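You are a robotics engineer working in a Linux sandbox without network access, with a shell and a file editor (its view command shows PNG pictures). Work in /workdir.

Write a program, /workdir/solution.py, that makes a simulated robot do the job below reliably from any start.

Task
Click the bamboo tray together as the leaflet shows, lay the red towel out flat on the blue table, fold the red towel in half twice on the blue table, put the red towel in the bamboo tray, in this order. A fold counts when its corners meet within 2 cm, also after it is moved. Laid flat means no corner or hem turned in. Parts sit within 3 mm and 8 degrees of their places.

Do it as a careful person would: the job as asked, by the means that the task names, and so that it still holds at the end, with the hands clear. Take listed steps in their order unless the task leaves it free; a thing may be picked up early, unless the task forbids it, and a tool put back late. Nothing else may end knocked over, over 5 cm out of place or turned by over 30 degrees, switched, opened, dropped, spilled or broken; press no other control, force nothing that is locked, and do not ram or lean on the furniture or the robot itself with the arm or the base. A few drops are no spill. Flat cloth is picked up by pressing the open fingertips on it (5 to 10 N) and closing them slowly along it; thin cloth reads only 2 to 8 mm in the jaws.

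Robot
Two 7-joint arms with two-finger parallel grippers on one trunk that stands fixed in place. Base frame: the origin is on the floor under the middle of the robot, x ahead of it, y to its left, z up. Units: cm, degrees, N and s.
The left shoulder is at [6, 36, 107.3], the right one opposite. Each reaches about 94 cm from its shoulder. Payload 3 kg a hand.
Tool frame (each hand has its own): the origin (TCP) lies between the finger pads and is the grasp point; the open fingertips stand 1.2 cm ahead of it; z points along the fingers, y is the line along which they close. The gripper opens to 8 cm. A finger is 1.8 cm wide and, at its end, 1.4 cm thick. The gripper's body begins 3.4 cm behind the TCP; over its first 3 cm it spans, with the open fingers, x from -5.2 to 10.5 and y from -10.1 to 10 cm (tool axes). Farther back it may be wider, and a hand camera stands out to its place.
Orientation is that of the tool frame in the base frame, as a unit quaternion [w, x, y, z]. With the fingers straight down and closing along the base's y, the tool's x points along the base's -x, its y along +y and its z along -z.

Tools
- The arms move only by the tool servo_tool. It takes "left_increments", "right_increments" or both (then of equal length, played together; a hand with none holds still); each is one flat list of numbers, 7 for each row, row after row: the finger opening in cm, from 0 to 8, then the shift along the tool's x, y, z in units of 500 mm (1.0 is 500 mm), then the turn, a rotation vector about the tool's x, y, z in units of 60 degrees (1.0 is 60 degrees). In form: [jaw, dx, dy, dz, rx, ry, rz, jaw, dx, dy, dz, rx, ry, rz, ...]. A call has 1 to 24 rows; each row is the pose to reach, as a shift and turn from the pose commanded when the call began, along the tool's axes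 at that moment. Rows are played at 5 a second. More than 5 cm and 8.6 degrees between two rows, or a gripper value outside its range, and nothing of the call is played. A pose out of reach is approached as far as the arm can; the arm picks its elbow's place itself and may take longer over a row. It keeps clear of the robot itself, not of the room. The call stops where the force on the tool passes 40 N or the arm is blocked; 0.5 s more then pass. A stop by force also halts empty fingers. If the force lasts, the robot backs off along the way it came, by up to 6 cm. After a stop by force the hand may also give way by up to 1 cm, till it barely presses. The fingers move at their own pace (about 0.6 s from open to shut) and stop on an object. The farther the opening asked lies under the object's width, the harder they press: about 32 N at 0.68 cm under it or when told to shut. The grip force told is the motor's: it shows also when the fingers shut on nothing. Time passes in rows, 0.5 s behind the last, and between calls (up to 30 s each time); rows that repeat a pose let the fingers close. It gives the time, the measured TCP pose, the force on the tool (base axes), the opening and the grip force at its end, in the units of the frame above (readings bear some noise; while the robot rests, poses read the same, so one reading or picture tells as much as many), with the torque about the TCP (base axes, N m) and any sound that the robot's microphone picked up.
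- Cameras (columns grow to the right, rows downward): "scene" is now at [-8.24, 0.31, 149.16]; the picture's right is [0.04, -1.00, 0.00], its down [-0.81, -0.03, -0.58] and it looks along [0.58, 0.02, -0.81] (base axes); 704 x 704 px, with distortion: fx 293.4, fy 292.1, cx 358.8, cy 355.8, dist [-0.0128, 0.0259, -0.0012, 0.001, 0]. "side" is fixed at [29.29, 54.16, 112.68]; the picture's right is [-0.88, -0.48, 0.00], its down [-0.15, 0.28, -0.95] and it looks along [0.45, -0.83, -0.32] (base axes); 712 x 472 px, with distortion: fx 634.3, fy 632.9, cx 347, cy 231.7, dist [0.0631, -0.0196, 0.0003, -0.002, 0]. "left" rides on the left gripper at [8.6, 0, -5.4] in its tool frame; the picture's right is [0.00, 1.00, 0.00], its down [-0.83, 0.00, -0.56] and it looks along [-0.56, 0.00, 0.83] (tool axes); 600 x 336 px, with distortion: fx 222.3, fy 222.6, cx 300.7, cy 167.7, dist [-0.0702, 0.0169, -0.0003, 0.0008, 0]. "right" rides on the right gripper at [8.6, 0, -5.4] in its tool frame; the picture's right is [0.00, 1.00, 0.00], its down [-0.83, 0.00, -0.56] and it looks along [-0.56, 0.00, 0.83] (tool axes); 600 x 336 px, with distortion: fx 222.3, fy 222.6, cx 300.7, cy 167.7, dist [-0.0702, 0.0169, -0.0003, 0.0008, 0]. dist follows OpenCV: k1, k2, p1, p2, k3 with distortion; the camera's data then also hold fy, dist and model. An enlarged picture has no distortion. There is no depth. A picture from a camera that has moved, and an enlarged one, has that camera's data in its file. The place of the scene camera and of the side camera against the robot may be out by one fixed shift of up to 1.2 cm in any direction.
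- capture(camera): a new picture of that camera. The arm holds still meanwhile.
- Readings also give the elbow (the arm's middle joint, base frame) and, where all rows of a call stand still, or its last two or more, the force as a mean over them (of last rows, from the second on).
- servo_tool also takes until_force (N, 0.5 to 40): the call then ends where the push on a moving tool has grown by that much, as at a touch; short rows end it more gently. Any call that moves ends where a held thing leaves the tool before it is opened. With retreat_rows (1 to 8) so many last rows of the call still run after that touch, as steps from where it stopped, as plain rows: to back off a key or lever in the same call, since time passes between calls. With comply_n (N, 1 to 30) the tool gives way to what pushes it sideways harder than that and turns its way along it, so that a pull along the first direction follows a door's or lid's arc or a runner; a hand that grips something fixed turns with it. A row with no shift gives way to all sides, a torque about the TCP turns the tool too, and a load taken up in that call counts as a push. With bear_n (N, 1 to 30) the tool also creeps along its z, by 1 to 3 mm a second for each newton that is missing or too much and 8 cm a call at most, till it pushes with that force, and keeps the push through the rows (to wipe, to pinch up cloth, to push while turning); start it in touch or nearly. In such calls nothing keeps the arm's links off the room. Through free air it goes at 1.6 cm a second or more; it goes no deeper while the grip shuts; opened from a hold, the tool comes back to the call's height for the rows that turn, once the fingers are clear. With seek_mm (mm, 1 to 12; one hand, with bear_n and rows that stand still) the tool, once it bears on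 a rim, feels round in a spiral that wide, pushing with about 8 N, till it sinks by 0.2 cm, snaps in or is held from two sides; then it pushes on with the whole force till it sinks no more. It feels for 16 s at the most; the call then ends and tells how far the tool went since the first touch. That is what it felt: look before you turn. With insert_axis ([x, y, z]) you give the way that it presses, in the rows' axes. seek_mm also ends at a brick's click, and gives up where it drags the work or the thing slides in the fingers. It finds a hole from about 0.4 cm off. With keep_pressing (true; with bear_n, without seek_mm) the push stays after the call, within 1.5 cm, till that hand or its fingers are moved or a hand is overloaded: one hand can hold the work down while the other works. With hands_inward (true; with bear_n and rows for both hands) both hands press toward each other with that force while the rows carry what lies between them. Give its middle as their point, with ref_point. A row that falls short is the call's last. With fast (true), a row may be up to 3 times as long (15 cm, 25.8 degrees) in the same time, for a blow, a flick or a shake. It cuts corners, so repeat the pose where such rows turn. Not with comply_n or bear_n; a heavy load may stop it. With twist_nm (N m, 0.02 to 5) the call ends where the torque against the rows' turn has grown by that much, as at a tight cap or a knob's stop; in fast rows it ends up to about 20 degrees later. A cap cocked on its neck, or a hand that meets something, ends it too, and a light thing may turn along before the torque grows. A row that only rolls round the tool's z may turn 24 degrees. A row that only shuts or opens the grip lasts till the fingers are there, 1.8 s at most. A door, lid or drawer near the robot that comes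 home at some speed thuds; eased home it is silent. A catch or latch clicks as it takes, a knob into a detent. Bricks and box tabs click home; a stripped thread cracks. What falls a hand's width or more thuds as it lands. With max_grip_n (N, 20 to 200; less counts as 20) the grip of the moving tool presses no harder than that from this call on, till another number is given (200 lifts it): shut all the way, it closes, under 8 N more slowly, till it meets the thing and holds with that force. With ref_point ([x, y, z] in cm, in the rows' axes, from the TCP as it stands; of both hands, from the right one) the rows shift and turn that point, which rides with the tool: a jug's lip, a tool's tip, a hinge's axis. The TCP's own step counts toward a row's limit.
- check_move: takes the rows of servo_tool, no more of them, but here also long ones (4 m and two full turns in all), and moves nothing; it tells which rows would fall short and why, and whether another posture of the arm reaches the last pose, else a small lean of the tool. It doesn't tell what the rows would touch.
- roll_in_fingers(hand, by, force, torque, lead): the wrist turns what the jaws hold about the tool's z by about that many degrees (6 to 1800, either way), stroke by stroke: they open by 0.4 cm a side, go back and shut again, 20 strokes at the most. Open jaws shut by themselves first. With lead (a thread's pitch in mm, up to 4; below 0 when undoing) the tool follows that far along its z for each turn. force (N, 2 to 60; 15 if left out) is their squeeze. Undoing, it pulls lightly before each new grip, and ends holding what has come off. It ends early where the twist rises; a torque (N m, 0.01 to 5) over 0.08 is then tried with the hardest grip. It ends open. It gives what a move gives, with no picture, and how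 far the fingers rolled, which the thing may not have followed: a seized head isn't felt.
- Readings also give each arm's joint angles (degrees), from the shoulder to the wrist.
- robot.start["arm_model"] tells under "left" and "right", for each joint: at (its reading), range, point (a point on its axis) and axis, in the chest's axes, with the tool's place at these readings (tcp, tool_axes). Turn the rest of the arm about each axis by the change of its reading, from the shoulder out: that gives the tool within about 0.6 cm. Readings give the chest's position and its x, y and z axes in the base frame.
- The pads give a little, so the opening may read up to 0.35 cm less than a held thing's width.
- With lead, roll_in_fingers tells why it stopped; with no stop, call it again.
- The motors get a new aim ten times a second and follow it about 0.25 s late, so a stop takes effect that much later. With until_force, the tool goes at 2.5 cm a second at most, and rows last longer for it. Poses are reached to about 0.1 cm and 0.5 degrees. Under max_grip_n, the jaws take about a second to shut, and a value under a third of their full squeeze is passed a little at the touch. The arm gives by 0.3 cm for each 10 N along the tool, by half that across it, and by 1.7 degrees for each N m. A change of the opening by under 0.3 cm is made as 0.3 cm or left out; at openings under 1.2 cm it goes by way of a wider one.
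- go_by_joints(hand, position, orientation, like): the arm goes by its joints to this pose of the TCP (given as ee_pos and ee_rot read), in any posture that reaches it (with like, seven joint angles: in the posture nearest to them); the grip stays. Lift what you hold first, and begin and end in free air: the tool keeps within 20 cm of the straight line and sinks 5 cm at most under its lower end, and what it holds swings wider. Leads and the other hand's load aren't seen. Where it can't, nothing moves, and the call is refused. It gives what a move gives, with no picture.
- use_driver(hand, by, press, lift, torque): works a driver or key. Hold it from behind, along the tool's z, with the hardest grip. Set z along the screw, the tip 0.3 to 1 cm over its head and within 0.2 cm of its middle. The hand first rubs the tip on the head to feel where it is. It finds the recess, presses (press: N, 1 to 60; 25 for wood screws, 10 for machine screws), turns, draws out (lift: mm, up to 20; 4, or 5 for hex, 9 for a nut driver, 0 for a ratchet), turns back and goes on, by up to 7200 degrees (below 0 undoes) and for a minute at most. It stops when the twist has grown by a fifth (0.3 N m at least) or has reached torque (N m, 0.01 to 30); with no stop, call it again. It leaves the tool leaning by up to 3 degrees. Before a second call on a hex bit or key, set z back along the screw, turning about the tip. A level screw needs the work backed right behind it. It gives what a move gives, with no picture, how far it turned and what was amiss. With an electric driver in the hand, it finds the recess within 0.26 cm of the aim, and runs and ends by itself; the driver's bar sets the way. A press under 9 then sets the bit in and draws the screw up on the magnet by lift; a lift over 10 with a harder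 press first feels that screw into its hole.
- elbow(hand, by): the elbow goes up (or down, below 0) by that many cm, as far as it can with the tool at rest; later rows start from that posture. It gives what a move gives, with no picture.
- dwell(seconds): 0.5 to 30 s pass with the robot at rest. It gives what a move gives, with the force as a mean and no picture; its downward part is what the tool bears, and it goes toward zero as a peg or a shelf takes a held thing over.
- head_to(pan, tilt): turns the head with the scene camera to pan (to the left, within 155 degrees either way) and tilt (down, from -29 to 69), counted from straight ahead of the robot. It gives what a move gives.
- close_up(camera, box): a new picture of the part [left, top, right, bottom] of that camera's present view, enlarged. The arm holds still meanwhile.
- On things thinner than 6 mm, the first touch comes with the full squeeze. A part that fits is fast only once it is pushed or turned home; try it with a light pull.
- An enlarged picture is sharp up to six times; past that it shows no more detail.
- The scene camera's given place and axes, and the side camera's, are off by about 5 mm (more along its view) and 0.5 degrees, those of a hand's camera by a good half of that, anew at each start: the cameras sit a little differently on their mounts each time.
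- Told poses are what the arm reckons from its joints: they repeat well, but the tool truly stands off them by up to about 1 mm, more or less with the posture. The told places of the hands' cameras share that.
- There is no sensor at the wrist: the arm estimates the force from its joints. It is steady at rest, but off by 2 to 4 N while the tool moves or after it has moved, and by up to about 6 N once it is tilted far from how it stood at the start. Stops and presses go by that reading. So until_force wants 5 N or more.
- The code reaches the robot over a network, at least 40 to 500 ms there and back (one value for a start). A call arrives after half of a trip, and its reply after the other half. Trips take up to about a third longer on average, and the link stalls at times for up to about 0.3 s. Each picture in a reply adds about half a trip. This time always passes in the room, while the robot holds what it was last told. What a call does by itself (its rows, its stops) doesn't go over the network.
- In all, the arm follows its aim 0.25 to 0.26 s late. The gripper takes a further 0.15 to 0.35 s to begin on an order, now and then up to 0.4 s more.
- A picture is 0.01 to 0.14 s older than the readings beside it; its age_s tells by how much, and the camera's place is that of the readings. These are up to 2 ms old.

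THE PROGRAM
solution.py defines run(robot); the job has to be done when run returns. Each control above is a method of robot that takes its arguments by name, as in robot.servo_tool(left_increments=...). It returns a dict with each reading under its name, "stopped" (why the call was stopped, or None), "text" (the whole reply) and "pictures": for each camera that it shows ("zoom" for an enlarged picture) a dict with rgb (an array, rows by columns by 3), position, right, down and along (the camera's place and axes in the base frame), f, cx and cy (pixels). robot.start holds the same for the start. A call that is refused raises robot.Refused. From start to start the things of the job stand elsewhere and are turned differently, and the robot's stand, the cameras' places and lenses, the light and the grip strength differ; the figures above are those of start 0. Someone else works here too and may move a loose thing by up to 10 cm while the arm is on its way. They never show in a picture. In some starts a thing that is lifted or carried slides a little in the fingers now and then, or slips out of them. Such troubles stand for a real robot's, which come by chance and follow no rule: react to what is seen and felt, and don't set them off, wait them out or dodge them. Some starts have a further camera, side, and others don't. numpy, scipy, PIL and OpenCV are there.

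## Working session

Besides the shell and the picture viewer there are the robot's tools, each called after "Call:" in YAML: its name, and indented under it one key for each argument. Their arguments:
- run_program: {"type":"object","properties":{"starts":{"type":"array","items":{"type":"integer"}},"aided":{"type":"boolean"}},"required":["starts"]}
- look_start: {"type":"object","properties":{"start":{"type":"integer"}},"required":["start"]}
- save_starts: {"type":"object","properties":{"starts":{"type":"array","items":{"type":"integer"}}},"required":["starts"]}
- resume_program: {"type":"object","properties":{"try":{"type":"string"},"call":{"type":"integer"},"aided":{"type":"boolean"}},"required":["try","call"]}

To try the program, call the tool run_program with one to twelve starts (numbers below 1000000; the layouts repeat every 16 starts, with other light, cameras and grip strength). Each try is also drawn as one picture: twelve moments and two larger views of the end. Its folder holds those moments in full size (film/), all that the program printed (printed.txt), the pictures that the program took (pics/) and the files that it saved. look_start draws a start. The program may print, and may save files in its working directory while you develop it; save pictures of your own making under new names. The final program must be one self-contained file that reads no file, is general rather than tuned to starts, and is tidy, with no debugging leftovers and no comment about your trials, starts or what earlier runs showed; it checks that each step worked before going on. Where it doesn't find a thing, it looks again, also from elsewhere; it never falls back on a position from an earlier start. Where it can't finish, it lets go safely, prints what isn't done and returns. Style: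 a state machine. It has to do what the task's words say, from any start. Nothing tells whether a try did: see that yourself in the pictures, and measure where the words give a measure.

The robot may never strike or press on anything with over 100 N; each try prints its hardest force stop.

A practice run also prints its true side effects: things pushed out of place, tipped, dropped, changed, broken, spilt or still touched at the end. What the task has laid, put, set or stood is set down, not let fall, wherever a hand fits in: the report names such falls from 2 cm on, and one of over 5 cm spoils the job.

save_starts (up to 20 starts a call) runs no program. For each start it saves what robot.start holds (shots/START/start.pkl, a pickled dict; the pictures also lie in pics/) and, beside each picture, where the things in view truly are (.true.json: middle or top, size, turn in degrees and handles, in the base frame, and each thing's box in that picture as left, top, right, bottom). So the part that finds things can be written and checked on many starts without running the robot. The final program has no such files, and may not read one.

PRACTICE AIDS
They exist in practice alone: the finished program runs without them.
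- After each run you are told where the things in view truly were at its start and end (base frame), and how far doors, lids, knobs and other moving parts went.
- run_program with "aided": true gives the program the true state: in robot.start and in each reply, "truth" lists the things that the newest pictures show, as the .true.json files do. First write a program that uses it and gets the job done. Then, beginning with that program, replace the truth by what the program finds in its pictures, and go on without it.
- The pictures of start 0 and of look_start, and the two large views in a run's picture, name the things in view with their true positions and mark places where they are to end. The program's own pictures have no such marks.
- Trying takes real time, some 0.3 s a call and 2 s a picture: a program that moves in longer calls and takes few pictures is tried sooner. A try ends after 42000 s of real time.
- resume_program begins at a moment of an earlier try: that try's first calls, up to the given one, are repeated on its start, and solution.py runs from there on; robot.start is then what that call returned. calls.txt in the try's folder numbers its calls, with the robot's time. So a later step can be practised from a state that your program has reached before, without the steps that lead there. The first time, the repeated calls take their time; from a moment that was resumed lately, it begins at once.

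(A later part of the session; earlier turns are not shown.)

```bash
cd /workdir; cat src/i_towel.py
```

```text
# ---------------------------------------------------------------- the towel

LENGTH, WIDTH = 49.9, 35.4      # of the towel
LOW = TOP + 0.7                 # fingertips just above flat cloth
LAYER = 0.13                    # thickness of the cloth
GIVE = 0.03                     # how far an arm gives for each newton
PINCH = 4.5                     # opening of the fingers for a pinch
MARGIN = 2.6                    # a fold leaves the towel about this far from the table's edge
OVERHANG = 1.9                  # so much cloth beyond the table's edge lets a finger get under it
BESIDE = 2.3                    # how far from the ends of that cloth the hands take it
TAKEN = 2.5                     # and how much of it they then hold
SKEW = 0.9                      # the weave makes a fold run askew by so many degrees
OUTWARD, ALONG = (0, 180), (180, 180)       # headings of the hands in a hold
ANY_WAY = [(90, 90), ALONG, OUTWARD, (0, 0)]
NEAR, RIGHT, FAR, LEFT = range(4)       # the sides of the towel's outline


class Hold(collections.namedtuple("Hold", "middle way span headings lean")):
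    """Both hands on the towel: the middle between their fingertips, the bearing and the distance from the
    right hand to the left, their cameras' headings counted from that bearing, and how their wrists lean."""

    def point(self, hand):
        return self.middle + SIDE[hand] * self.span / 2 * toward(self.way)

    def pose(self, hand):
        k = HANDS.index(hand)
        return tips_at(self.point(hand), self.way + self.headings[k], np.broadcast_to(self.lean, (2, 3))[k])

    def poses(self):
        return {hand: self.pose(hand) for hand in HANDS}

    def strain(self):
        return sum(strain(hand, self.pose(hand)) for hand in HANDS)

    def crowding(self):
        """Zero while each wrist, seen from above, keeps well away from the other arm."""
        total = 0
        for hand, other in (HANDS, HANDS[::-1]):
            arm = outreach(other, self.pose(other))[:2]
            wrist = (outreach(hand, self.pose(hand)) + shoulder(hand) - shoulder(other))[:2]
            total += max(0, 1 - np.linalg.norm(wrist - arm * np.clip(wrist @ arm / (arm @ arm), 0, 1)) / 30) ** 2
        return total

    def at(self, x=None, y=None, z=None, **changes):
        middle = [old if new is None else new for old, new in zip(self.middle, (x, y, z))]
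        return self._replace(middle=np.array(middle), **changes)

    def __repr__(s): return "Hold(%s way %.0f span %.1f %s lean %s)" % (s.middle, s.way, s.span, s.headings, np.broadcast_to(s.lean, (2, 3))[:, :2].ravel().round())  #DEV
    def towards(self, other, count=4):
        """Holds that lead evenly to another one."""
        return [Hold(*(np.add(a, np.subtract(b, a) * k / count) for a, b in zip(self, other)))
                for k in range(1, count + 1)]


def easiest(hold):
    """A hold on the table whose hands lean about their closing lines, no more than the arms ask for."""
    sides = np.array([toward(hold.way + heading) for heading in hold.headings])
    return min((hold.at(z=LOW + np.abs(leans).max() / 65, lean=sides * np.c_[list(leans)])
                for leans in itertools.product((0, 10, -10, 20, -20), repeat=2)),
               key=lambda option: option.strain() + 2 * option.crowding() + np.linalg.norm(option.lean) / 100)


def airborne(hold):
    """A hold in the air whose hands lean as the reach asks for; the nearer one ducks out from under the other arm."""
    leans = np.array([reaching(hand, hold.point(hand)) for hand in HANDS])
    behind = toward(hold.way)[0]
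    near = int(behind > 0)
    aside = SIDE[HANDS[near]] * (21 + 29 * ramp(hold.middle[2] - TOP, 8, 25))
    leans[near] += abs(behind) * (leans[1 - near] * X + aside * Y - leans[near])
    return hold.at(lean=leans)


def laying(high, end, way, size):
    """Holds that bring a hanging towel to where its hem is to lie, and holds that lay it down along a way from there.

    They overshoot and come back, so that the strip beyond the fingers meets the table pointing ahead.
    """
    over = end.at(*(end.middle + 1.5 * way + 2.2 * Z))
    start = over.at(*(over.middle + (size - 3.5) * Z - (size + 1.6) * way))
    touch = start.at(*(start.middle + 5.5 * way - 4.5 * Z))
    return list(map(airborne, high.towards(start, 6))), [*map(airborne, [touch, *touch.towards(over)[:-1]]), over, end]


class Laundry(Workplace):
    """The states that lay the towel flat, fold it and put it in the tray."""

    towel = None                # its outline at the last look
    folds = 0
    depths = None               # of the folded towel's sides, measured while all of it lay on the table
    tugs = 0                    # how often it was smoothed since it was laid down
    areas = ()                  # that it has covered since smoothing last made it larger
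    trailing = None             # the side of its outline that trailed when it was laid down
    face = 1                    # 1 while the face that was up at first is up, -1 for the other, 0 if not known
    in_vain = ()                # holds that were tried since the last one that worked
    tries = 0                   # how often its middle line was pinched
    laid_in = False             # whether it was let go in the tray

    @property
    def middle(self):
        """Where, along the table, both hands reach the towel best."""
        return 0.73 * self.front - 21

    def see_towel(self, height=TOP):
        self.arms.park(jaw=PINCH)
        view = self.eyes.scene((self.front - 8, self.front + 58), (self.middle - 48, self.middle + 58))
        self.towel = Outline(view, self, height)
        log("  towel", view.n, self.towel.area / LENGTH / WIDTH, self.towel.sides, self.towel.flaws, self.towel.dent)  #DEV
        log("   seen", self.towel.corners[:, :2].ravel(), "true", *true_towel(view))  #DEV
        return self.towel

    def holds_cloth(self, hand):
        return self.arms.jaw[hand] == 0 and self.arms.width(hand) >= 0.1

    def as_held(self, hold):
        """A hold with the places that the fingertips have now."""
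        left, right = (tips(self.arms.pose(hand)) for hand in HANDS)
        return hold.at(*(left + right) / 2, way=wrap(bearing(left - right), hold.way), span=np.linalg.norm(left - right))

    def lead(self, *holds, step=3.0, enough=all, **options):
        """Carry the towel through holds; cloth that gives in the fingers is no slip while enough hands hold it."""
        arms = self.arms
        for _ in range(3):
            with contextlib.suppress(Slip):
                arms.follow({hand: [hold.pose(hand) for hold in holds] for hand in HANDS}, step, **options)
                break
            log("  gave", [arms.width(h) for h in HANDS])  #DEV
            now = self.as_held(holds[0]).middle
            holds = holds[np.argmin([np.linalg.norm(hold.middle - now) for hold in holds]):]
            if not enough(map(self.holds_cloth, HANDS)):
                break
        if arms.jaw["left"] == 0 and not enough(map(self.holds_cloth, HANDS)):
            raise Trouble("the towel has slipped out of the fingers")
        if "until_force" not in options and any(np.any(apart(arms.pose(hand), holds[-1].pose(hand)) > [2.5, 8])
                                                for hand in HANDS):
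            raise Trouble("the hands do not get through with the towel")

    def bear_on(self, plan, force):
        """Set the fingertips down on the cloth and play rows (opening, pose) on it, with the arms sprung by a force."""
        arms, under = self.arms, LAYER * (2 ** self.folds - 1)
        plan = {hand: [(opening, raised(resting(pose, opening), under)) for opening, pose in rows]
                for hand, rows in plan.items()}
        arms.follow({hand: [rows[0][1]] for hand, rows in plan.items()}, step=1.5, until_force=25)
        heights = {hand: arms.pose(hand)[2, 3] - rows[0][1][2, 3] for hand, rows in plan.items()}
        log("    down", [(round(heights[h], 2), arms.force(h)[2]) for h in plan], arms.reading["stopped"] or "")  #DEV
        if max(heights.values()) > 1.3:
            raise Trouble("the fingers do not get down to the towel")
        sprung = not arms.reading["stopped"]        # then the rows count from the aim, which lies under the fingertips
        arms.play({hand: [(opening, raised(pose, heights[hand] * (1 + sprung) - GIVE * force)) for opening, pose in rows]
                   for hand, rows in plan.items()})
        log("    bore", [(tips(arms.pose(h)), arms.force(h)[2], arms.width(h)) for h in plan])  #DEV

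    def pinch(self, hold):
        """Press open fingertips on the cloth and shut them; a hand that gets too little tries again farther in."""
        arms, goals, centre = self.arms, hold.poses(), self.towel.cloth.mean(0)
        if np.linalg.norm(outreach("left", goals["left"])[:2]) > 50:
            arms.reach_out("left")
        arms.travel({hand: raised(goal, 7) for hand, goal in goals.items()}, jaw=PINCH)
        for least in (0.18, 0.18, 0.1):
            arms.follow({hand: [raised(goal, 2.5)] for hand, goal in goals.items()}, step=2.5, jaw=PINCH)
            with contextlib.suppress(Slip):
                self.bear_on({hand: [(opening, goal) for opening in [PINCH] * 2 + [PINCH / 2] + [0] * 4]
                              for hand, goal in goals.items()}, 12)
            with contextlib.suppress(Slip):
                arms.rise(goals, 0.9, rest=3)
            log("  pinch", [(h, tips(arms.pose(h)), arms.width(h), np.round(arms.reading[h + "_joint angles"][:3]).astype(int).tolist()) for h in goals])  #DEV
            goals = {hand: shift(*1.7 * toward(bearing(centre - tips(goal)))) @ goal
                     for hand, goal in goals.items() if not least <= arms.width(hand) < 2}
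            if not goals:
                return self.as_held(hold)
            arms.grip(goals, PINCH)
        raise Trouble("the towel does not come up in the fingers")

    def unpinch(self, way):
        """Open the fingers on the cloth so that the leading ones draw the ridge flat, and pull the slack after it."""
        rows = [(0, 0), (1.6, 0), (3.2, 0.8), (4.8, 1.6), (4.8, 2.4), (4.8, 3.2), (4.8, 4), (4.8, 4)]
        self.bear_on({hand: [(opening, shift(*ahead * way) @ self.arms.pose(hand)) for opening, ahead in rows]
                      for hand in HANDS}, 6)

    def slide(self, paths):
        """Press the fingertips on the cloth and slide it along paths with them."""
        self.arms.travel({hand: raised(path[0], 4) for hand, path in paths.items()}, jaw=1.3)
        self.bear_on({hand: [(1.3, pose) for pose in path[:1] * 2 + path + path[-1:]] for hand, path in paths.items()}, 10)
        self.arms.rise(paths, 8)

    def tug(self, hold, goal):
        """Slide the cloth with both hands from one hold to another."""
        steps = int(np.clip(max(apart(hold.pose(hand), goal.pose(hand)) @ [0.7, 0.15] for hand in HANDS) + 3, 4, 19))
        self.slide({hand: [step.pose(hand) for step in [hold, *hold.towards(goal, steps)]] for hand in HANDS})

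    def draw_towel_aside(self):
        """Draw the towel to the left by its left edge, to bare what lies under it."""
        cloth = self.see_towel().cloth
        strip = cloth[(np.abs(cloth[:, 0] - np.median(cloth[:, 0])) < 3) & on_table(self.table, cloth, 1)]
        x, y = strip[:, 0].mean(), strip[:, 1].max() - 3
        far = min(12, self.table[1, 3] + TABLE_SIZE[1] / 2 - 3 - y)
        if strip[:, 1].min() > self.table[1, 3] + 20 or far < 2:
            raise Trouble(f"the {self.kind} is not in sight")
        self.slide({"left": [tips_at((x, y + way, LOW), 180) for way in np.linspace(0, far, 12)]})
        self.bared += 1
        return self.find_parts

    def bring_tray(self, y):
        """Slide the tray near the table's front, lengthwise, unless it stands there; tells whether it did."""
        self.arms.park()
        self.follow_tray()
        goal = shift(max(self.front + 14.5, 50), y, TOP) @ turn(Z, wrap(90, bearing(self.tray[:3, 0]), 180))
        there = np.all(apart(self.tray, goal) < [2, 4])
        log("  tray", spot(self.tray), bearing(self.tray[:3, 0]), "goal", spot(goal), there)  #DEV
        if not there:
            self.slide_tray(goal)
        return there

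    def clear_table(self):
        """Move the tray to the right, out of the towel's way."""
        self.bring_tray(max(self.table[1, 3] - TABLE_SIZE[1] / 2 + 18, self.middle - 56))
        V.begin(self)  #DEV
        return self.judge_towel

    def worst_corner(self):
        return self.towel.flaws[self.bare(self.towel.corners, 1.5)].max(initial=0)

    def swing(self):
        """By how much the open towel has to turn to lie lengthwise along the table."""
        edges = np.roll(self.towel.corners, -1, 0) - self.towel.corners
        return wrap(90 - bearing(edges[self.towel.first] - edges[self.towel.first + 2]), 0, 180)

    def lies_open(self):
        """Whether all four corners show, with no more than wrinkles and ridges between them."""
        towel = self.towel
        sides = np.roll(towel.sides, towel.first) / ([LENGTH, WIDTH] * 2)
        return (np.all((sides > 0.79) & (sides < 1.08)) and self.worst_corner() < 10.5
                and towel.area > 0.84 * LENGTH * WIDTH and abs(self.swing()) < 50)

    def lies_folded(self):
        """Whether the outline is that of the folds made so far."""
        size, sides = np.array([LENGTH / 2, WIDTH / self.folds]), self.towel.sides.reshape(2, 2).max(0)
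        return np.all(np.abs(sides - size) < 3.3) and 0.8 < self.towel.area / size.prod() < 1.25

    def front_edge(self):
        """Both ends of the folded towel's front edge; once over the table's edge, they are reckoned from the back."""
        front, back = (np.array([self.towel.square_corner(k) for k in corners]) for corners in ((0, 1), (3, 2)))
        if self.depths is None:
            self.depths = back[:, 0] - front[:, 0]
        elif front[:, 0].min() < self.front + 0.5:
            front[:, 0] = back[:, 0] - self.depths
        return front

    def judge_towel(self):
        """Go on from how the towel lies."""
        self.see_towel()
        if self.folds and self.lies_folded():
            log("  front edge", *self.front_edge(), "depth", self.depths, "front", self.front)  #DEV
            if any(abs(self.front - OVERHANG - end[0]) > 0.7 for end in self.front_edge()):
                return self.draw_to_edge
            return self.fold_again if self.folds == 1 else self.stow
        self.folds = 0
        if not self.lies_open():
            return self.spread
        if not self.bare(self.towel.rim, 0.6).all() or self.effort(self.crease_hold()) > 2.5:
            return self.drag
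        if self.towel.area > max(self.areas, default=0) + 10:
            self.areas, self.in_vain = (), ()
        self.areas += (self.towel.area,)
        stuck = len(self.areas) > 2 or self.tugs > 6
        slack = max(slack for slack, _ in self.lines())
        log("  slack", np.array([slack for slack, _ in self.lines()]), self.tugs, len(self.areas))  #DEV
< truncated lines 269-333 >
...leads, toward where it is folded."""
        towel, options = self.towel, []
        middle, edges = towel.corners.mean(0), np.roll(towel.corners, -1, 0) - towel.corners
        wanted = [self.front + 20.5, np.clip(middle[1], self.middle - 1, self.middle + 9), TOP] - middle
        swing = self.swing()
        for side, edge in enumerate(map(unit, edges)):
            ahead = max(0, wanted @ np.cross(edge, Z))
            way = ahead * np.cross(edge, Z) + np.clip(wanted @ edge, -ahead - 2, ahead + 2) * edge
            for cost, hold in self.holds_at(self.corner_points(side, 2.5, 2.2), ANY_WAY):
                goal = hold.at(*carry(shift(*(middle + way)) @ turn(Z, swing), hold.middle - middle), way=hold.way + swing)
                goal = easiest(goal.at(span=hold.span + 0.5))
                options.append((cost + self.effort(goal) + np.linalg.norm(wanted - way) - ahead / 5, [hold, goal]))
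        option = self.cheapest(options)
        if option is None:
            return self.spread
        self.tug(*option[1])
        self.in_vain = ()
        return self.judge_towel

    def aloft(self, hold):
        """A hold high enough for the towel to hang free, with the reach to draw the hands apart."""
        return airborne(hold.at(self.front + 18.7, 3, TOP + 50, span=WIDTH + 1)).at(span=hold.span)

    def corner_hold(self, along, across):
        """The best hold for lifting the towel: by a short side with clean corners, best of all one that has trailed."""
        towel, options = self.towel, []
        for side in range(4):
            flaws = np.minimum(towel.flaws[[side, (side + 1) % 4]], 15).sum()
            merit = 14 * (side == self.trailing) - 8 * ((side + 2) % 4 == self.trailing)
            merit += 5 * (side % 2 != towel.first) - flaws / 4
            for cost, hold in self.holds_at(self.corner_points(side, along, across), [OUTWARD]):
                lifted = hold.at(z=TOP + 12)
                options.append((cost - merit + 6 * (hold.way > 150), [hold, lifted, *lifted.towards(self.aloft(hold))]))
        option = self.cheapest(options)
        if option is None:
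            raise Trouble("no two corners of the towel are within reach")
        return option[1][0]

    def stretch(self, high, span):
        """Draw the hands apart in one go, up to a span, till the edge between them is taut."""
        self.lead(high.at(span=span), step=max(0.3, (span - high.span) / 44), until_force=5)
        log("  stretched", self.as_held(high).span, self.arms.width("left"), self.arms.width("right"))  #DEV
        return high.at(span=self.as_held(high).span - 0.5)

    def spread(self):
        """Lift the towel by two corners, draw them apart, and lay it down with the held edge leading."""
        arms, heaped = self.arms, self.towel.area < 0.4 * LENGTH * WIDTH
        if heaped:
            arms.travel({"left": looking_at(self.towel.cloth.mean(0), 38, 180, 22)})
            self.towel = Outline(self.eyes.hand("left"), self, TOP + 0.8)
            log("  from above", self.towel.corners[:, :2].ravel(), self.towel.flaws)  #DEV
            arms.park()
        hold = self.corner_hold(1.5, 1.8) if heaped else self.corner_hold(V.along, V.across)
        log("  hold", hold, "trailing", self.trailing)  #DEV
        leads = np.sign((hold.middle - self.towel.cloth.mean(0)) @ toward(hold.way + 90))
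        hold = self.pinch(hold).at(z=TOP + 12)
        V.peek(self)  #DEV
        self.trailing, self.tugs, self.areas = None, 0, ()
        self.lead(hold, *hold.towards(self.aloft(hold)))
        high = self.stretch(self.aloft(hold), WIDTH + 1)
        V.peek(self)  #DEV
        if high.span > WIDTH - 0.5:
            square = airborne(high.at(y=self.middle + 5, z=TOP + 40, way=90))
            self.lead(*map(airborne, high.towards(square)))
            high = self.stretch(square, LENGTH - 2)
        across, size = high.at(high.middle[0] - 1.8 * heaped, z=LOW + 0.3, way=0), LENGTH - 5 * heaped
        leftward = [(airborne(across.at(y=y)), RIGHT, size) for y in (34.5, 32, 29.5)]
        rightward = [(easiest(across.at(y=y)), LEFT, size) for y in (-5.5, -3, -0.5, -8)]
        nearward = [(easiest(high.at(self.front + x, self.middle + 5, way=90)), FAR, WIDTH) for x in (6.5, 4.5)]
        sideways = leftward + rightward if leads > 0 else rightward + leftward
        self.trailing = self.lay(high, sideways + nearward if 22 < high.span < WIDTH else nearward)
        self.face *= -leads if self.trailing == LEFT else leads
        self.in_vain = ()
        return self.judge_towel

    def lay(self, high, manners):
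        """Lay the hanging towel down in the first manner (last hold, trailing side, length) that the arms manage."""
        for end, trailing, size in manners:
            way = toward(90 * trailing)
            there, down = laying(high, end, way, size)
            if self.arms.can_follow({hand: [hold.pose(hand) for hold in there + down] for hand in HANDS}):
                break
        log("  lay", down[-1], trailing)  #DEV
        self.lead(*there, rest=5)
        log("  there", *[(self.arms.reading[h + "_elbow"], np.round(self.arms.reading[h + "_joint angles"]).astype(int).tolist()) for h in HANDS])  #DEV
        self.lead(*down, step=2.5, enough=any)
        V.peek(self, "left")  #DEV
        if self.towel.area > 0.6 * LENGTH * WIDTH and max(map(self.arms.width, HANDS)) < 0.33:
            self.unpinch(way)
        else:
            self.arms.grip(HANDS, PINCH)
        self.arms.rise(HANDS, 12)
        return trailing

    def crease_hold(self):
        """The hold at both ends of the flat towel's short middle line."""
        towel, first = self.towel, self.towel.first
        ends = [(towel.corners[k] + towel.corners[(k + 1) % 4]) / 2 for k in (first, first + 2)]
        right, left = sorted(ends, key=lambda end: end @ toward(20))
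        middle, way = (left + right) / 2, unit(left - right)
        along = (towel.cloth - middle)[np.abs((towel.cloth - middle) @ np.cross(Z, way)) < 1] @ way
        middle += (along.min() + along.max()) / 2 * way + (LOW + 0.25 - TOP) * Z
        return Hold(middle - 0.15 * np.cross(Z, way), bearing(way) + V.skew * self.face, np.ptp(along) - 5, ALONG, -19 * way)

    def fold(self):
        """Lift the towel by its short middle line till both halves hang, and lay them down sideways."""
        hold = self.crease_hold()
        bow = (hold.middle - self.towel.corners.mean(0)) @ toward(hold.way)
        log("  crease", hold, "bow", bow)  #DEV
        self.tries += 1
        hold = self.pinch(hold.at(span=hold.span - 0.9 * (self.tries % 2 == 0)))
        V.peek(self)  #DEV
        if max(map(self.arms.width, HANDS)) > 0.38 and self.tries < 5:
            self.unpinch(0 * Y)
            self.arms.rise(HANDS, 12)
            self.tugs, self.areas = 0, ()
            return self.judge_towel
        hold = hold.at(z=TOP + 26.5, span=hold.span + 0.3)
        high = hold.at(self.front + MARGIN + WIDTH / 2 + max(bow, 0) / 2, self.middle + 22, way=0, lean=-16 * X - 14 * Y)
        touch = high.at(y=self.middle + 8, z=TOP + 18.5, lean=-18 * X - 5 * Y)
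        low = high.at(y=self.middle - 10.5, z=LOW + 0.25, lean=-21 * X + 7 * Y)
        self.lead(hold)
        self.lead(*hold.towards(high))
        self.lead(high.at(y=self.middle + 16, z=TOP + 22.5), touch, *touch.towards(low), low.at(y=self.middle - 12.5))
        V.peek(self, "left")  #DEV
        self.arms.grip(HANDS, 3.0)
        self.folds, self.depths, self.trailing = 1, None, None
        self.lead(low.at(y=self.middle - 16, z=LOW + 1.75), low.at(y=self.middle - 16, z=TOP + 14), step=2)
        return self.judge_towel

    def draw_to_edge(self):
        """Slide the folded towel till its front edge stands out over the table's."""
        left, right = self.front_edge()
        way, middle = bearing(left - right), (left + right) / 2
        inset = 4.6 if middle[0] > self.front - OVERHANG else self.depths.mean() - 4.6
        hold = easiest(Hold(middle + inset * toward(way - 90), way, np.linalg.norm(left - right) - 5, OUTWARD, 0 * X))
        self.tug(hold, hold.at(self.front - OVERHANG + inset, way=90))
        return self.judge_towel

    def scoop(self):
        """Get a finger of each hand under the cloth that overhangs the table, and shut the other down on it."""
        arms, (left, right), wide = self.arms, self.front_edge(), 6.5
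        room = ramp(self.front, 30.5, 35)       # close to the robot's body the hands stand steeper and dip less
        lean = 37 + 8 * room

        def under(x, z, opening=wide):
            lower = np.array([self.front + x, (left + right)[1] / 2, TOP + z])
            return Hold(lower + turn(Y, -lean)[:3, 0] * opening / 2, 90, (left - right)[1] - 2 * BESIDE, OUTWARD, -lean * X)

        arms.travel(under(-4, 14).at(lean=0 * X).poses(), jaw=wide)
        arms.follow({hand: [pose] for hand, pose in under(-4, 10).poses().items()})
        for hand, like in zip(HANDS, ([25, 0, 12, 160, -120, 30, 63], [8, 20, 40, 140, -103, 45, 46])):
            arms.repose(hand, under(-4, 10).pose(hand), like)
        self.lead(under(-4, -1.2 - 2.3 * room), under(-2.5, -2.3 - 1.2 * room), under(-0.6, -2.8 - 0.7 * room),
                  under(-0.45, 0.1), under(0.1, 0.6), step=1.5)
        openings = [*np.arange(wide - 0.8, 1.25, -0.8), 0, 0, 0]
        arms.play({hand: [(now, under(0.1, 0.6, before).pose(hand)) for before, now in zip([wide] + openings, openings)]
                   for hand in HANDS})
        log("  clamped", [(arms.width(h), arms.force(h)) for h in HANDS], tips(arms.pose("left")))  #DEV
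        V.peek(self, "left")  #DEV
        if min(map(arms.width, HANDS)) < 0.1 + 0.08 * self.folds:
            arms.grip(HANDS, 2.0)
            self.lead(under(-3, 3.5, 2.0), step=1.5)
            self.withdraw(under(-3, 3.5, 2.0))
            raise Trouble("not all layers of the towel are in the fingers")
        hold = under(0, 5, 0)
        self.lead(hold)
        return hold

    def withdraw(self, hold):
        """Raise the open hands from the table's edge and set them upright."""
        self.lead(hold.at(z=TOP + 10), hold.at(self.front + 10, z=TOP + 18, lean=0 * X), step=4)

    def fold_again(self):
        """Lift the towel by its front edge, lay it down with the back edge in front, and fold the one onto the other."""
        x, free, hold = self.front, WIDTH - TAKEN + 0.4, self.scoop()
        up = hold.at(x - 4.5, z=TOP + free + 2.5, lean=0 * X)
        self.lead(up.at(x + 3, lean=-10 * X))
        self.lead(up, step=1.5, rest=3)
        out = hold.at(x + MARGIN + free - V.loss, z=TOP + 14, lean=-10 * X)
        self.lead(up.at(z=TOP + free - 5), up.at(x + 6, z=TOP + free - 8), out, step=2.5)
        for _ in range(3):
            view = self.eyes.scene((x - 8, x + 30), (out.middle[1] - 22, out.middle[1] + 22))
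            left, right = map(Outline(view, self).square_corner, (0, 1))
            log("  out", view.n, TAKEN, tips(self.arms.pose("left")), "tail", left, right, *true_towel(view))  #DEV
            short = x + MARGIN - min(left[0], right[0])
            if short < 1.6:
                break
            out = out.at(out.middle[0] + short)
            self.lead(out, step=1.5)
        way = bearing(left - right)
        if abs(way - 90) > 12 or abs(short) > 4 or abs(np.linalg.norm(left - right) - LENGTH / 2) > 3:
            raise Trouble("the towel does not trail straight from the hands")
        edge, back = left - (hold.span / 2 + BESIDE - 0.45) * toward(way), toward(way - 90)

        def over(along, z, lean):
            return hold.at(*(edge + along * back + z * Z), way=way, lean=-lean * back)

        end = TAKEN + V.back
        self.lead(over(WIDTH / 2, 14.5, 18), over(end + 3, 4.8, 38), over(end, 1.9, 38), step=2.5)
        V.peek(self, "left")  #DEV
        self.arms.grip(HANDS, 1.3)
        self.folds, self.depths = 2, None
        self.lead(over(end - 4, 4.5, 38), step=1.5)
        self.withdraw(over(end - 4, 4.5, 38))
        return self.judge_towel

    def stow(self):
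        """Bring the tray up, take the folded towel by its open edges and lay it in."""
        if not self.bring_tray(np.mean(self.front_edge(), 0)[1] - 32.5):
            return self.judge_towel
        hold, (x, y, _) = self.scoop(), spot(self.tray)
        splay = 7 * ramp(-y, 27, 32)        # far to the right, the wrists have to make room for each other
        high = hold.at(self.front + 4, z=TOP + 25, lean=-15 * X + np.outer([splay, -splay], Y))
        way = wrap(bearing(self.tray[:3, 0]), 90, 180)

        def over(along, z):
            return high.at(*(np.array([x, y, TOP + z]) + along * toward(way - 90)), way=way)

        self.lead(high, over(V.far, 25), rest=4)
        self.lead(over(V.far, 17.5), over(V.near, 3.3), step=2)
        V.peek(self, "left")  #DEV
        self.arms.grip(HANDS, 1.6)
        self.laid_in = True
        self.lead(over(-7.6, 3.6), over(-8.2, 14), step=1.5)
        return self.check_stowed

    def check_stowed(self):
        """See that the towel lies folded within the tray's walls."""
        towel = self.see_towel(TOP + RIM)
        within = in_tray(self.tray, towel.cloth, -2).mean()
        log("  within", within)  #DEV
        V.finish(self)  #DEV
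        if within > 0.95 and 0.75 < towel.area / (LENGTH * WIDTH / 4) < 1.45:
            return None
        self.laid_in = within > 0.1
        return self.give_up if self.laid_in else self.clear_table

    def put_towel_down(self):
        """Take an empty hand away, lower cloth that is still held onto the table, and let go of it."""
        arms = self.arms
        holding = [hand for hand in HANDS if self.holds_cloth(hand)]
        for hand in HANDS:
            if arms.reading[hand + "_elbow"][0] < -14:
                arms.repose(hand, raised(arms.pose(hand), 5), easy_posture(hand))
        arms.follow({hand: [raised(arms.pose(hand), 0 if hand in holding else 8)] for hand in HANDS}, step=2)
        if not holding:
            return
        self.face, self.trailing = 0, None
        arms.park([hand for hand in HANDS if hand not in holding])
        now, y = np.mean([tips(arms.pose(hand)) for hand in holding], 0), self.middle + 5 + 8 * sum(map(SIDE.get, holding))

        def upright(*points):
            """Paths that bring the middle of the hands' hold through points."""
            return {hand: [motion(np.r_[(tips(pose) - now) * [1, 1, 0] + point, -slant(pose)]) @ shift(*-tips(pose)) @ pose
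                           for point in points] for hand in holding for pose in [arms.pose(hand)]}

        high = now[2] > TOP + 16
        down = upright([self.front + 18, y, TOP + 2] if high else [*now[:2], TOP + 2])
        if high:
            arms.follow(upright([*now[:2], max(now[2], TOP + 26)], [self.front + 24, y, TOP + 42], [self.front + 18, y, TOP + 14]), step=3)
        arms.follow(down, step=1.5, until_force=12)
        arms.grip(holding, PINCH)
        arms.rise(holding, 12)
```

Call:
run_program:
  starts: [288,289,290,291,293,296,300,302,292,294,297,303]
  aided: true

```text
start 288: the program ran to its end; ended at 31 s after 21 calls; force stops 0; side effects: none; picture: runs/031_start288/film.png
truly, at the start (base frame, cm): bamboo tray middle [73.0, -53.0, 75.7], turned -104.0 degrees; back board middle [76.8, -27.6, 76.6], turned -92.0 degrees; name block middle [67.9, -29.5, 76.1], turned -69.0 degrees; black side rail middle [76.1, -12.9, 74.8], turned -117.0 degrees; black side rail middle [51.1, -20.6, 74.8], turned -170.0 degrees; red towel middle [68.8, 11.5, 74.1], its own corners [[49.5, -12.9, 74.1], [84.3, -14.3, 76.0], [87.9, 34.9, 74.1], [52.5, 37.0, 74.1]], 100% lying open; blue table top [81.5, -15.0, 74.0], turned -90.0 degrees; bamboo tray top [73.0, -53.0, 74.6], turned -104.0 degrees
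truly, at the end (base frame, cm): bamboo tray middle [73.0, -53.0, 75.7], turned -104.0 degrees; back board middle [76.8, -27.6, 76.6], turned -92.0 degrees; name block middle [67.9, -29.5, 76.1], turned -69.0 degrees; black side rail middle [76.1, -12.9, 74.8], turned -117.0 degrees; black side rail middle [51.1, -20.6, 74.8], turned -170.0 degrees; red towel middle [68.8, 11.5, 74.1], its own corners [[49.5, -12.9, 74.1], [84.3, -14.3, 76.0], [87.9, 34.9, 74.1], [52.5, 37.0, 74.1]], 100% lying open; blue table top [81.5, -15.0, 74.0], turned -90.0 degrees; bamboo tray top [73.0, -53.0, 74.6], turned -104.0 degrees

start 289: the program ran to its end; ended at 25 s after 21 calls; force stops 0; side effects: none; picture: runs/031_start289/film.png
truly, at the start (base frame, cm): bamboo tray middle [58.2, -40.4, 75.7], turned 73.0 degrees; back board middle [66.3, -9.3, 76.7], turned -92.0 degrees; name block middle [56.6, -13.0, 76.1], turned -89.0 degrees; black side rail middle [74.2, -6.9, 74.8], turned 10.0 degrees; black side rail middle [40.4, -14.1, 75.7], turned -119.0 degrees; red towel middle [53.7, 18.5, 74.1], its own corners [[31.8, -3.6, 74.1], [66.9, -8.9, 74.1], [75.2, 39.6, 74.1], [40.2, 45.7, 74.1]], 100% lying open; blue table top [66.5, -5.0, 74.0], turned -90.0 degrees; bamboo tray top [58.2, -40.4, 74.6], turned 73.0 degrees
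truly, at the end (base frame, cm): bamboo tray middle [58.2, -40.4, 75.7], turned 73.0 degrees; back board middle [66.3, -9.3, 76.7], turned -92.0 degrees; name block middle [56.6, -13.0, 76.1], turned -89.0 degrees; black side rail middle [74.2, -6.9, 74.8], turned 10.0 degrees; black side rail middle [40.4, -14.1, 75.7], turned -119.0 degrees; red towel middle [53.7, 18.5, 74.1], its own corners [[31.8, -3.6, 74.1], [66.9, -8.9, 74.1], [75.2, 39.6, 74.1], [40.2, 45.7, 74.1]], 100% lying open; blue table top [66.5, -5.0, 74.0], turned -90.0 degrees; bamboo tray top [58.2, -40.4, 74.6], turned 73.0 degrees

start 290: the program ran to its end; ended at 30 s after 21 calls; force stops 0; side effects: none; picture: runs/031_start290/film.png
truly, at the start (base frame, cm): bamboo tray middle [66.9, -37.5, 75.7], turned 35.0 degrees; back board middle [64.8, -7.1, 76.6], turned -109.0 degrees; name block middle [71.9, -3.6, 76.2], turned -118.0 degrees; black side rail middle [50.4, -4.5, 74.8], turned 86.0 degrees; black side rail middle [49.9, -11.4, 74.8], turned 86.0 degrees; red towel middle [63.8, 24.8, 74.1], its own corners [[45.8, -0.7, 74.1], [81.2, -0.6, 74.1], [81.4, 49.2, 74.1], [45.9, 49.3, 74.1]], 100% lying open; blue table top [76.5, 0.0, 74.0], turned -90.0 degrees; bamboo tray top [66.9, -37.5, 74.6], turned 35.0 degrees; leaflet middle [100.6, -0.8, 87.3], turned -90.0 degrees
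truly, at the end (base frame, cm): bamboo tray middle [66.9, -37.5, 75.7], turned 35.0 degrees; back board middle [64.8, -7.1, 76.6], turned -109.0 degrees; name block middle [71.9, -3.6, 76.2], turned -118.0 degrees; black side rail middle [50.4, -4.5, 74.8], turned 86.0 degrees; black side rail middle [49.9, -11.4, 74.8], turned 86.0 degrees; red towel middle [63.8, 24.8, 74.1], its own corners [[45.8, -0.7, 74.1], [81.2, -0.6, 74.1], [81.4, 49.2, 74.1], [45.9, 49.3, 74.1]], 100% lying open; blue table top [76.5, 0.0, 74.0], turned -90.0 degrees; bamboo tray top [66.9, -37.5, 74.6], turned 35.0 degrees

start 291: the program ran to its end; ended at 36 s after 21 calls; force stops 0; side effects: none; picture: runs/031_start291/film.png
truly, at the start (base frame, cm): bamboo tray middle [64.5, -40.5, 75.7], turned 79.0 degrees; back board middle [78.5, -9.9, 76.6], turned -61.0 degrees; name block middle [50.6, -4.5, 76.2], turned -173.0 degrees; black side rail middle [58.4, -17.8, 74.8], turned -100.0 degrees; red towel middle [64.2, 21.8, 74.2], its own corners [[52.9, -6.9, 74.1], [86.9, 1.2, 74.4], [75.5, 49.8, 74.1], [41.0, 41.4, 74.1]], 100% lying open; blue table top [76.5, -5.0, 74.0], turned -90.0 degrees; bamboo tray top [64.5, -40.5, 74.6], turned 79.0 degrees
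truly, at the end (base frame, cm): bamboo tray middle [64.5, -40.5, 75.7], turned 79.0 degrees; back board middle [78.5, -9.9, 76.6], turned -61.0 degrees; name block middle [50.6, -4.5, 76.2], turned -173.0 degrees; black side rail middle [58.4, -17.8, 74.8], turned -100.0 degrees; red towel middle [64.2, 21.8, 74.2], its own corners [[52.9, -6.9, 74.1], [86.9, 1.2, 74.4], [75.5, 49.8, 74.1], [41.0, 41.4, 74.1]], 100% lying open; blue table top [76.5, -5.0, 74.0], turned -90.0 degrees; bamboo tray top [64.5, -40.5, 74.6], turned 79.0 degrees

start 293: the program ran to its end; ended at 27 s after 21 calls; force stops 0; side effects: none; picture: runs/031_start293/film.png
truly, at the start (base frame, cm): bamboo tray middle [57.3, -37.8, 75.7], turned 75.0 degrees; back board middle [73.8, -6.5, 76.6], turned -96.0 degrees; name block middle [67.5, -9.2, 76.1], turned -56.0 degrees; black side rail middle [49.1, -0.9, 74.8], turned -136.0 degrees; black side rail middle [54.4, -14.7, 74.8], turned 115.0 degrees; red towel middle [57.6, 24.2, 74.1], its own corners [[47.7, -5.0, 75.8], [81.3, 4.8, 75.2], [67.5, 52.7, 74.1], [33.5, 42.6, 73.8]], 100% lying open; blue table top [71.5, 0.0, 74.0], turned -90.0 degrees; bamboo tray top [57.3, -37.8, 74.6], turned 75.0 degrees; leaflet middle [91.1, 0.8, 87.3], turned -85.0 degrees
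truly, at the end (base frame, cm): bamboo tray middle [57.3, -37.8, 75.7], turned 75.0 degrees; back board middle [73.8, -6.5, 76.6], turned -96.0 degrees; name block middle [67.5, -9.2, 76.1], turned -56.0 degrees; black side rail middle [49.1, -0.9, 74.8], turned -136.0 degrees; black side rail middle [54.4, -14.7, 74.8], turned 115.0 degrees; red towel middle [57.6, 24.2, 74.1], its own corners [[47.7, -5.0, 75.8], [81.3, 4.8, 75.2], [67.5, 52.7, 74.1], [33.5, 42.6, 73.8]], 100% lying open; blue table top [71.5, 0.0, 74.0], turned -90.0 degrees; bamboo tray top [57.3, -37.8, 74.6], turned 75.0 degrees

start 296: the program ran to its end; ended at 27 s after 21 calls; force stops 0; side effects: none; picture: runs/031_start296/film.png
truly, at the start (base frame, cm): bamboo tray middle [63.9, -47.9, 75.7], turned -11.0 degrees; back board middle [70.4, -18.9, 76.6], turned -84.0 degrees; name block middle [79.3, -24.4, 76.1], turned 34.0 degrees; black side rail middle [43.3, -19.7, 74.8], turned 38.0 degrees; black side rail middle [61.4, -16.2, 74.8], turned 142.0 degrees; red towel middle [60.0, 10.6, 74.1], its own corners [[48.7, -18.4, 74.1], [82.8, -10.1, 74.1], [71.3, 38.5, 74.1], [36.8, 30.2, 74.1]], 100% lying open; blue table top [71.5, -15.0, 74.0], turned -90.0 degrees; bamboo tray top [63.9, -47.9, 74.6], turned -11.0 degrees; leaflet middle [95.4, -20.0, 87.3], turned -90.0 degrees
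truly, at the end (base frame, cm): bamboo tray middle [63.9, -47.9, 75.7], turned -11.0 degrees; back board middle [70.4, -18.9, 76.6], turned -84.0 degrees; name block middle [79.3, -24.4, 76.1], turned 34.0 degrees; black side rail middle [43.3, -19.7, 74.8], turned 38.0 degrees; black side rail middle [61.4, -16.2, 74.8], turned 142.0 degrees; red towel middle [60.0, 10.6, 74.1], its own corners [[48.7, -18.4, 74.1], [82.8, -10.1, 74.1], [71.3, 38.5, 74.1], [36.8, 30.2, 74.1]], 100% lying open; blue table top [71.5, -15.0, 74.0], turned -90.0 degrees; bamboo tray top [63.9, -47.9, 74.6], turned -11.0 degrees

start 300: the program ran to its end; ended at 27 s after 21 calls; force stops 0; side effects: none; picture: runs/031_start300/film.png
truly, at the start (base frame, cm): bamboo tray middle [65.8, -38.8, 75.7], turned 168.0 degrees; back board middle [78.6, -11.7, 76.6], turned -56.0 degrees; name block middle [48.2, 6.2, 76.1], turned -33.0 degrees; black side rail middle [64.0, 1.1, 74.8], turned 69.0 degrees; black side rail middle [62.1, -9.8, 74.8], turned -104.0 degrees; red towel middle [65.4, 23.8, 74.2], its own corners [[56.3, -5.3, 74.1], [89.8, 4.9, 74.1], [74.6, 52.5, 74.1], [40.9, 41.7, 74.1]], 100% lying open; blue table top [76.5, 0.0, 74.0], turned -90.0 degrees; bamboo tray top [65.8, -38.8, 74.6], turned 168.0 degrees
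truly, at the end (base frame, cm): bamboo tray middle [65.8, -38.8, 75.7], turned 168.0 degrees; back board middle [78.6, -11.7, 76.6], turned -56.0 degrees; name block middle [48.2, 6.2, 76.1], turned -33.0 degrees; black side rail middle [64.0, 1.1, 74.8], turned 69.0 degrees; black side rail middle [62.1, -9.8, 74.8], turned -104.0 degrees; red towel middle [65.4, 23.8, 74.2], its own corners [[56.3, -5.3, 74.1], [89.8, 4.9, 74.1], [74.6, 52.5, 74.1], [40.9, 41.7, 74.1]], 100% lying open; blue table top [76.5, 0.0, 74.0], turned -90.0 degrees; bamboo tray top [65.8, -38.8, 74.6], turned 168.0 degrees

start 302: the program ran to its end; ended at 27 s after 21 calls; force stops 0; side effects: none; picture: runs/031_start302/film.png
truly, at the start (base frame, cm): bamboo tray middle [75.2, -42.1, 75.7], turned 173.0 degrees; back board middle [83.8, -10.7, 76.6], turned -94.0 degrees; name block middle [72.6, -15.4, 76.1], turned 92.0 degrees; black side rail middle [58.5, -4.8, 74.8], turned 95.0 degrees; black side rail middle [61.2, -18.7, 74.8], turned -97.0 degrees; red towel middle [66.2, 19.3, 74.1], its own corners [[42.5, 3.4, 69.2], [71.2, -10.8, 74.1], [92.2, 34.5, 74.1], [59.8, 49.0, 74.1]], 100% lying open; blue table top [81.5, -5.0, 74.0], turned -90.0 degrees; bamboo tray top [75.2, -42.1, 74.6], turned 173.0 degrees
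truly, at the end (base frame, cm): bamboo tray middle [75.2, -42.1, 75.7], turned 173.0 degrees; back board middle [83.8, -10.7, 76.6], turned -94.0 degrees; name block middle [72.6, -15.4, 76.1], turned 92.0 degrees; black side rail middle [58.5, -4.8, 74.8], turned 95.0 degrees; black side rail middle [61.2, -18.7, 74.8], turned -97.0 degrees; red towel middle [66.2, 19.3, 74.1], its own corners [[42.5, 3.4, 69.2], [71.2, -10.8, 74.1], [92.2, 34.5, 74.1], [59.8, 49.0, 74.1]], 100% lying open; blue table top [81.5, -5.0, 74.0], turned -90.0 degrees; bamboo tray top [75.2, -42.1, 74.6], turned 173.0 degrees

start 292: the program ran to its end; ended at 34 s after 21 calls; force stops 0; side effects: none; picture: runs/031_start292/film.png
truly, at the start (base frame, cm): bamboo tray middle [60.2, -40.1, 75.7], turned 30.0 degrees; back board middle [67.3, -5.2, 76.6], turned -83.0 degrees; name block middle [72.2, -3.0, 76.1], turned -103.0 degrees; black side rail middle [46.3, -0.1, 74.8], turned -93.0 degrees; black side rail middle [57.2, -9.5, 74.8], turned 180.0 degrees; red towel middle [59.0, 20.1, 75.9], its own corners [[49.6, 30.2, 76.2], [51.1, 10.4, 74.1], [70.0, 12.7, 74.5], [70.1, 26.8, 74.1]], 23% lying open; blue table top [71.5, 0.0, 74.0], turned -90.0 degrees; bamboo tray top [60.2, -40.1, 74.6], turned 30.0 degrees
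truly, at the end (base frame, cm): bamboo tray middle [60.2, -40.1, 75.7], turned 30.0 degrees; back board middle [67.3, -5.2, 76.6], turned -83.0 degrees; name block middle [72.2, -3.0, 76.1], turned -103.0 degrees; black side rail middle [46.3, -0.1, 74.8], turned -93.0 degrees; black side rail middle [57.2, -9.5, 74.8], turned 180.0 degrees; red towel middle [59.0, 20.1, 75.9], its own corners [[49.6, 30.2, 76.2], [51.1, 10.4, 74.1], [70.0, 12.7, 74.5], [70.1, 26.8, 74.1]], 23% lying open; blue table top [71.5, 0.0, 74.0], turned -90.0 degrees; bamboo tray top [60.2, -40.1, 74.6], turned 30.0 degrees

start 294: the program ran to its end; ended at 28 s after 21 calls; force stops 0; side effects: none; picture: runs/031_start294/film.png
truly, at the start (base frame, cm): bamboo tray middle [71.5, -47.8, 75.7], turned 87.0 degrees; back board middle [75.6, -14.5, 76.6], turned -64.0 degrees; name block middle [59.4, -23.1, 76.1], turned -168.0 degrees; black side rail middle [68.0, 1.6, 74.8], turned -95.0 degrees; black side rail middle [59.7, -13.1, 74.8], turned 65.0 degrees; red towel middle [64.0, 15.1, 75.9], its own corners [[54.6, 25.2, 76.2], [56.1, 5.4, 74.1], [75.0, 7.8, 74.5], [75.1, 21.8, 74.1]], 23% lying open; blue table top [76.5, -5.0, 74.0], turned -90.0 degrees; bamboo tray top [71.5, -47.8, 74.6], turned 87.0 degrees
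truly, at the end (base frame, cm): bamboo tray middle [71.5, -47.8, 75.7], turned 87.0 degrees; back board middle [75.6, -14.5, 76.6], turned -64.0 degrees; name block middle [59.4, -23.1, 76.1], turned -168.0 degrees; black side rail middle [68.0, 1.6, 74.8], turned -95.0 degrees; black side rail middle [59.7, -13.1, 74.8], turned 65.0 degrees; red towel middle [64.0, 15.1, 75.9], its own corners [[54.6, 25.2, 76.2], [56.1, 5.4, 74.1], [75.0, 7.8, 74.5], [75.1, 21.8, 74.1]], 23% lying open; blue table top [76.5, -5.0, 74.0], turned -90.0 degrees; bamboo tray top [71.5, -47.8, 74.6], turned 87.0 degrees

start 297: the program ran to its end; ended at 30 s after 21 calls; force stops 0; side effects: none; picture: runs/031_start297/film.png
truly, at the start (base frame, cm): bamboo tray middle [68.0, -25.5, 75.7], turned -89.0 degrees; back board middle [76.1, 1.5, 76.6], turned -78.0 degrees; name block middle [71.4, -9.1, 76.1], turned -176.0 degrees; black side rail middle [64.1, 10.3, 74.8], turned 99.0 degrees; black side rail middle [51.6, -5.8, 75.7], turned -83.0 degrees; red towel middle [64.0, 25.1, 75.9], its own corners [[54.6, 35.2, 76.2], [56.1, 15.4, 74.1], [75.0, 17.7, 74.5], [75.1, 31.8, 74.1]], 23% lying open; blue table top [76.5, 5.0, 74.0], turned -90.0 degrees; bamboo tray top [68.0, -25.5, 74.6], turned -89.0 degrees
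truly, at the end (base frame, cm): bamboo tray middle [68.0, -25.5, 75.7], turned -89.0 degrees; back board middle [76.1, 1.5, 76.6], turned -78.0 degrees; name block middle [71.4, -9.1, 76.1], turned -176.0 degrees; black side rail middle [64.1, 10.3, 74.8], turned 99.0 degrees; black side rail middle [51.6, -5.8, 75.7], turned -83.0 degrees; red towel middle [64.0, 25.1, 75.9], its own corners [[54.6, 35.2, 76.2], [56.1, 15.4, 74.1], [75.0, 17.7, 74.5], [75.1, 31.8, 74.1]], 23% lying open; blue table top [76.5, 5.0, 74.0], turned -90.0 degrees; bamboo tray top [68.0, -25.5, 74.6], turned -89.0 degrees

start 303: the program ran to its end; ended at 34 s after 21 calls; force stops 0; side effects: none; picture: runs/031_start303/film.png
truly, at the start (base frame, cm): bamboo tray middle [67.3, -50.4, 75.7], turned -105.0 degrees; back board middle [76.5, -15.4, 76.6], turned -115.0 degrees; name block middle [62.4, -28.2, 76.1], turned 123.0 degrees; black side rail middle [52.8, -10.1, 74.8], turned 79.0 degrees; black side rail middle [48.9, -25.7, 74.8], turned 131.0 degrees; red towel middle [64.0, 5.1, 75.9], its own corners [[54.6, 15.2, 76.2], [56.1, -4.6, 74.1], [75.0, -2.3, 74.5], [75.1, 11.8, 74.1]], 23% lying open; blue table top [76.5, -15.0, 74.0], turned -90.0 degrees; bamboo tray top [67.3, -50.4, 74.6], turned -105.0 degrees
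truly, at the end (base frame, cm): bamboo tray middle [67.3, -50.4, 75.7], turned -105.0 degrees; back board middle [76.5, -15.4, 76.6], turned -115.0 degrees; name block middle [62.4, -28.2, 76.1], turned 123.0 degrees; black side rail middle [52.8, -10.1, 74.8], turned 79.0 degrees; black side rail middle [48.9, -25.7, 74.8], turned 131.0 degrees; red towel middle [64.0, 5.1, 75.9], its own corners [[54.6, 15.2, 76.2], [56.1, -4.6, 74.1], [75.0, -2.3, 74.5], [75.1, 11.8, 74.1]], 23% lying open; blue table top [76.5, -15.0, 74.0], turned -90.0 degrees; bamboo tray top [67.3, -50.4, 74.6], turned -105.0 degrees
```

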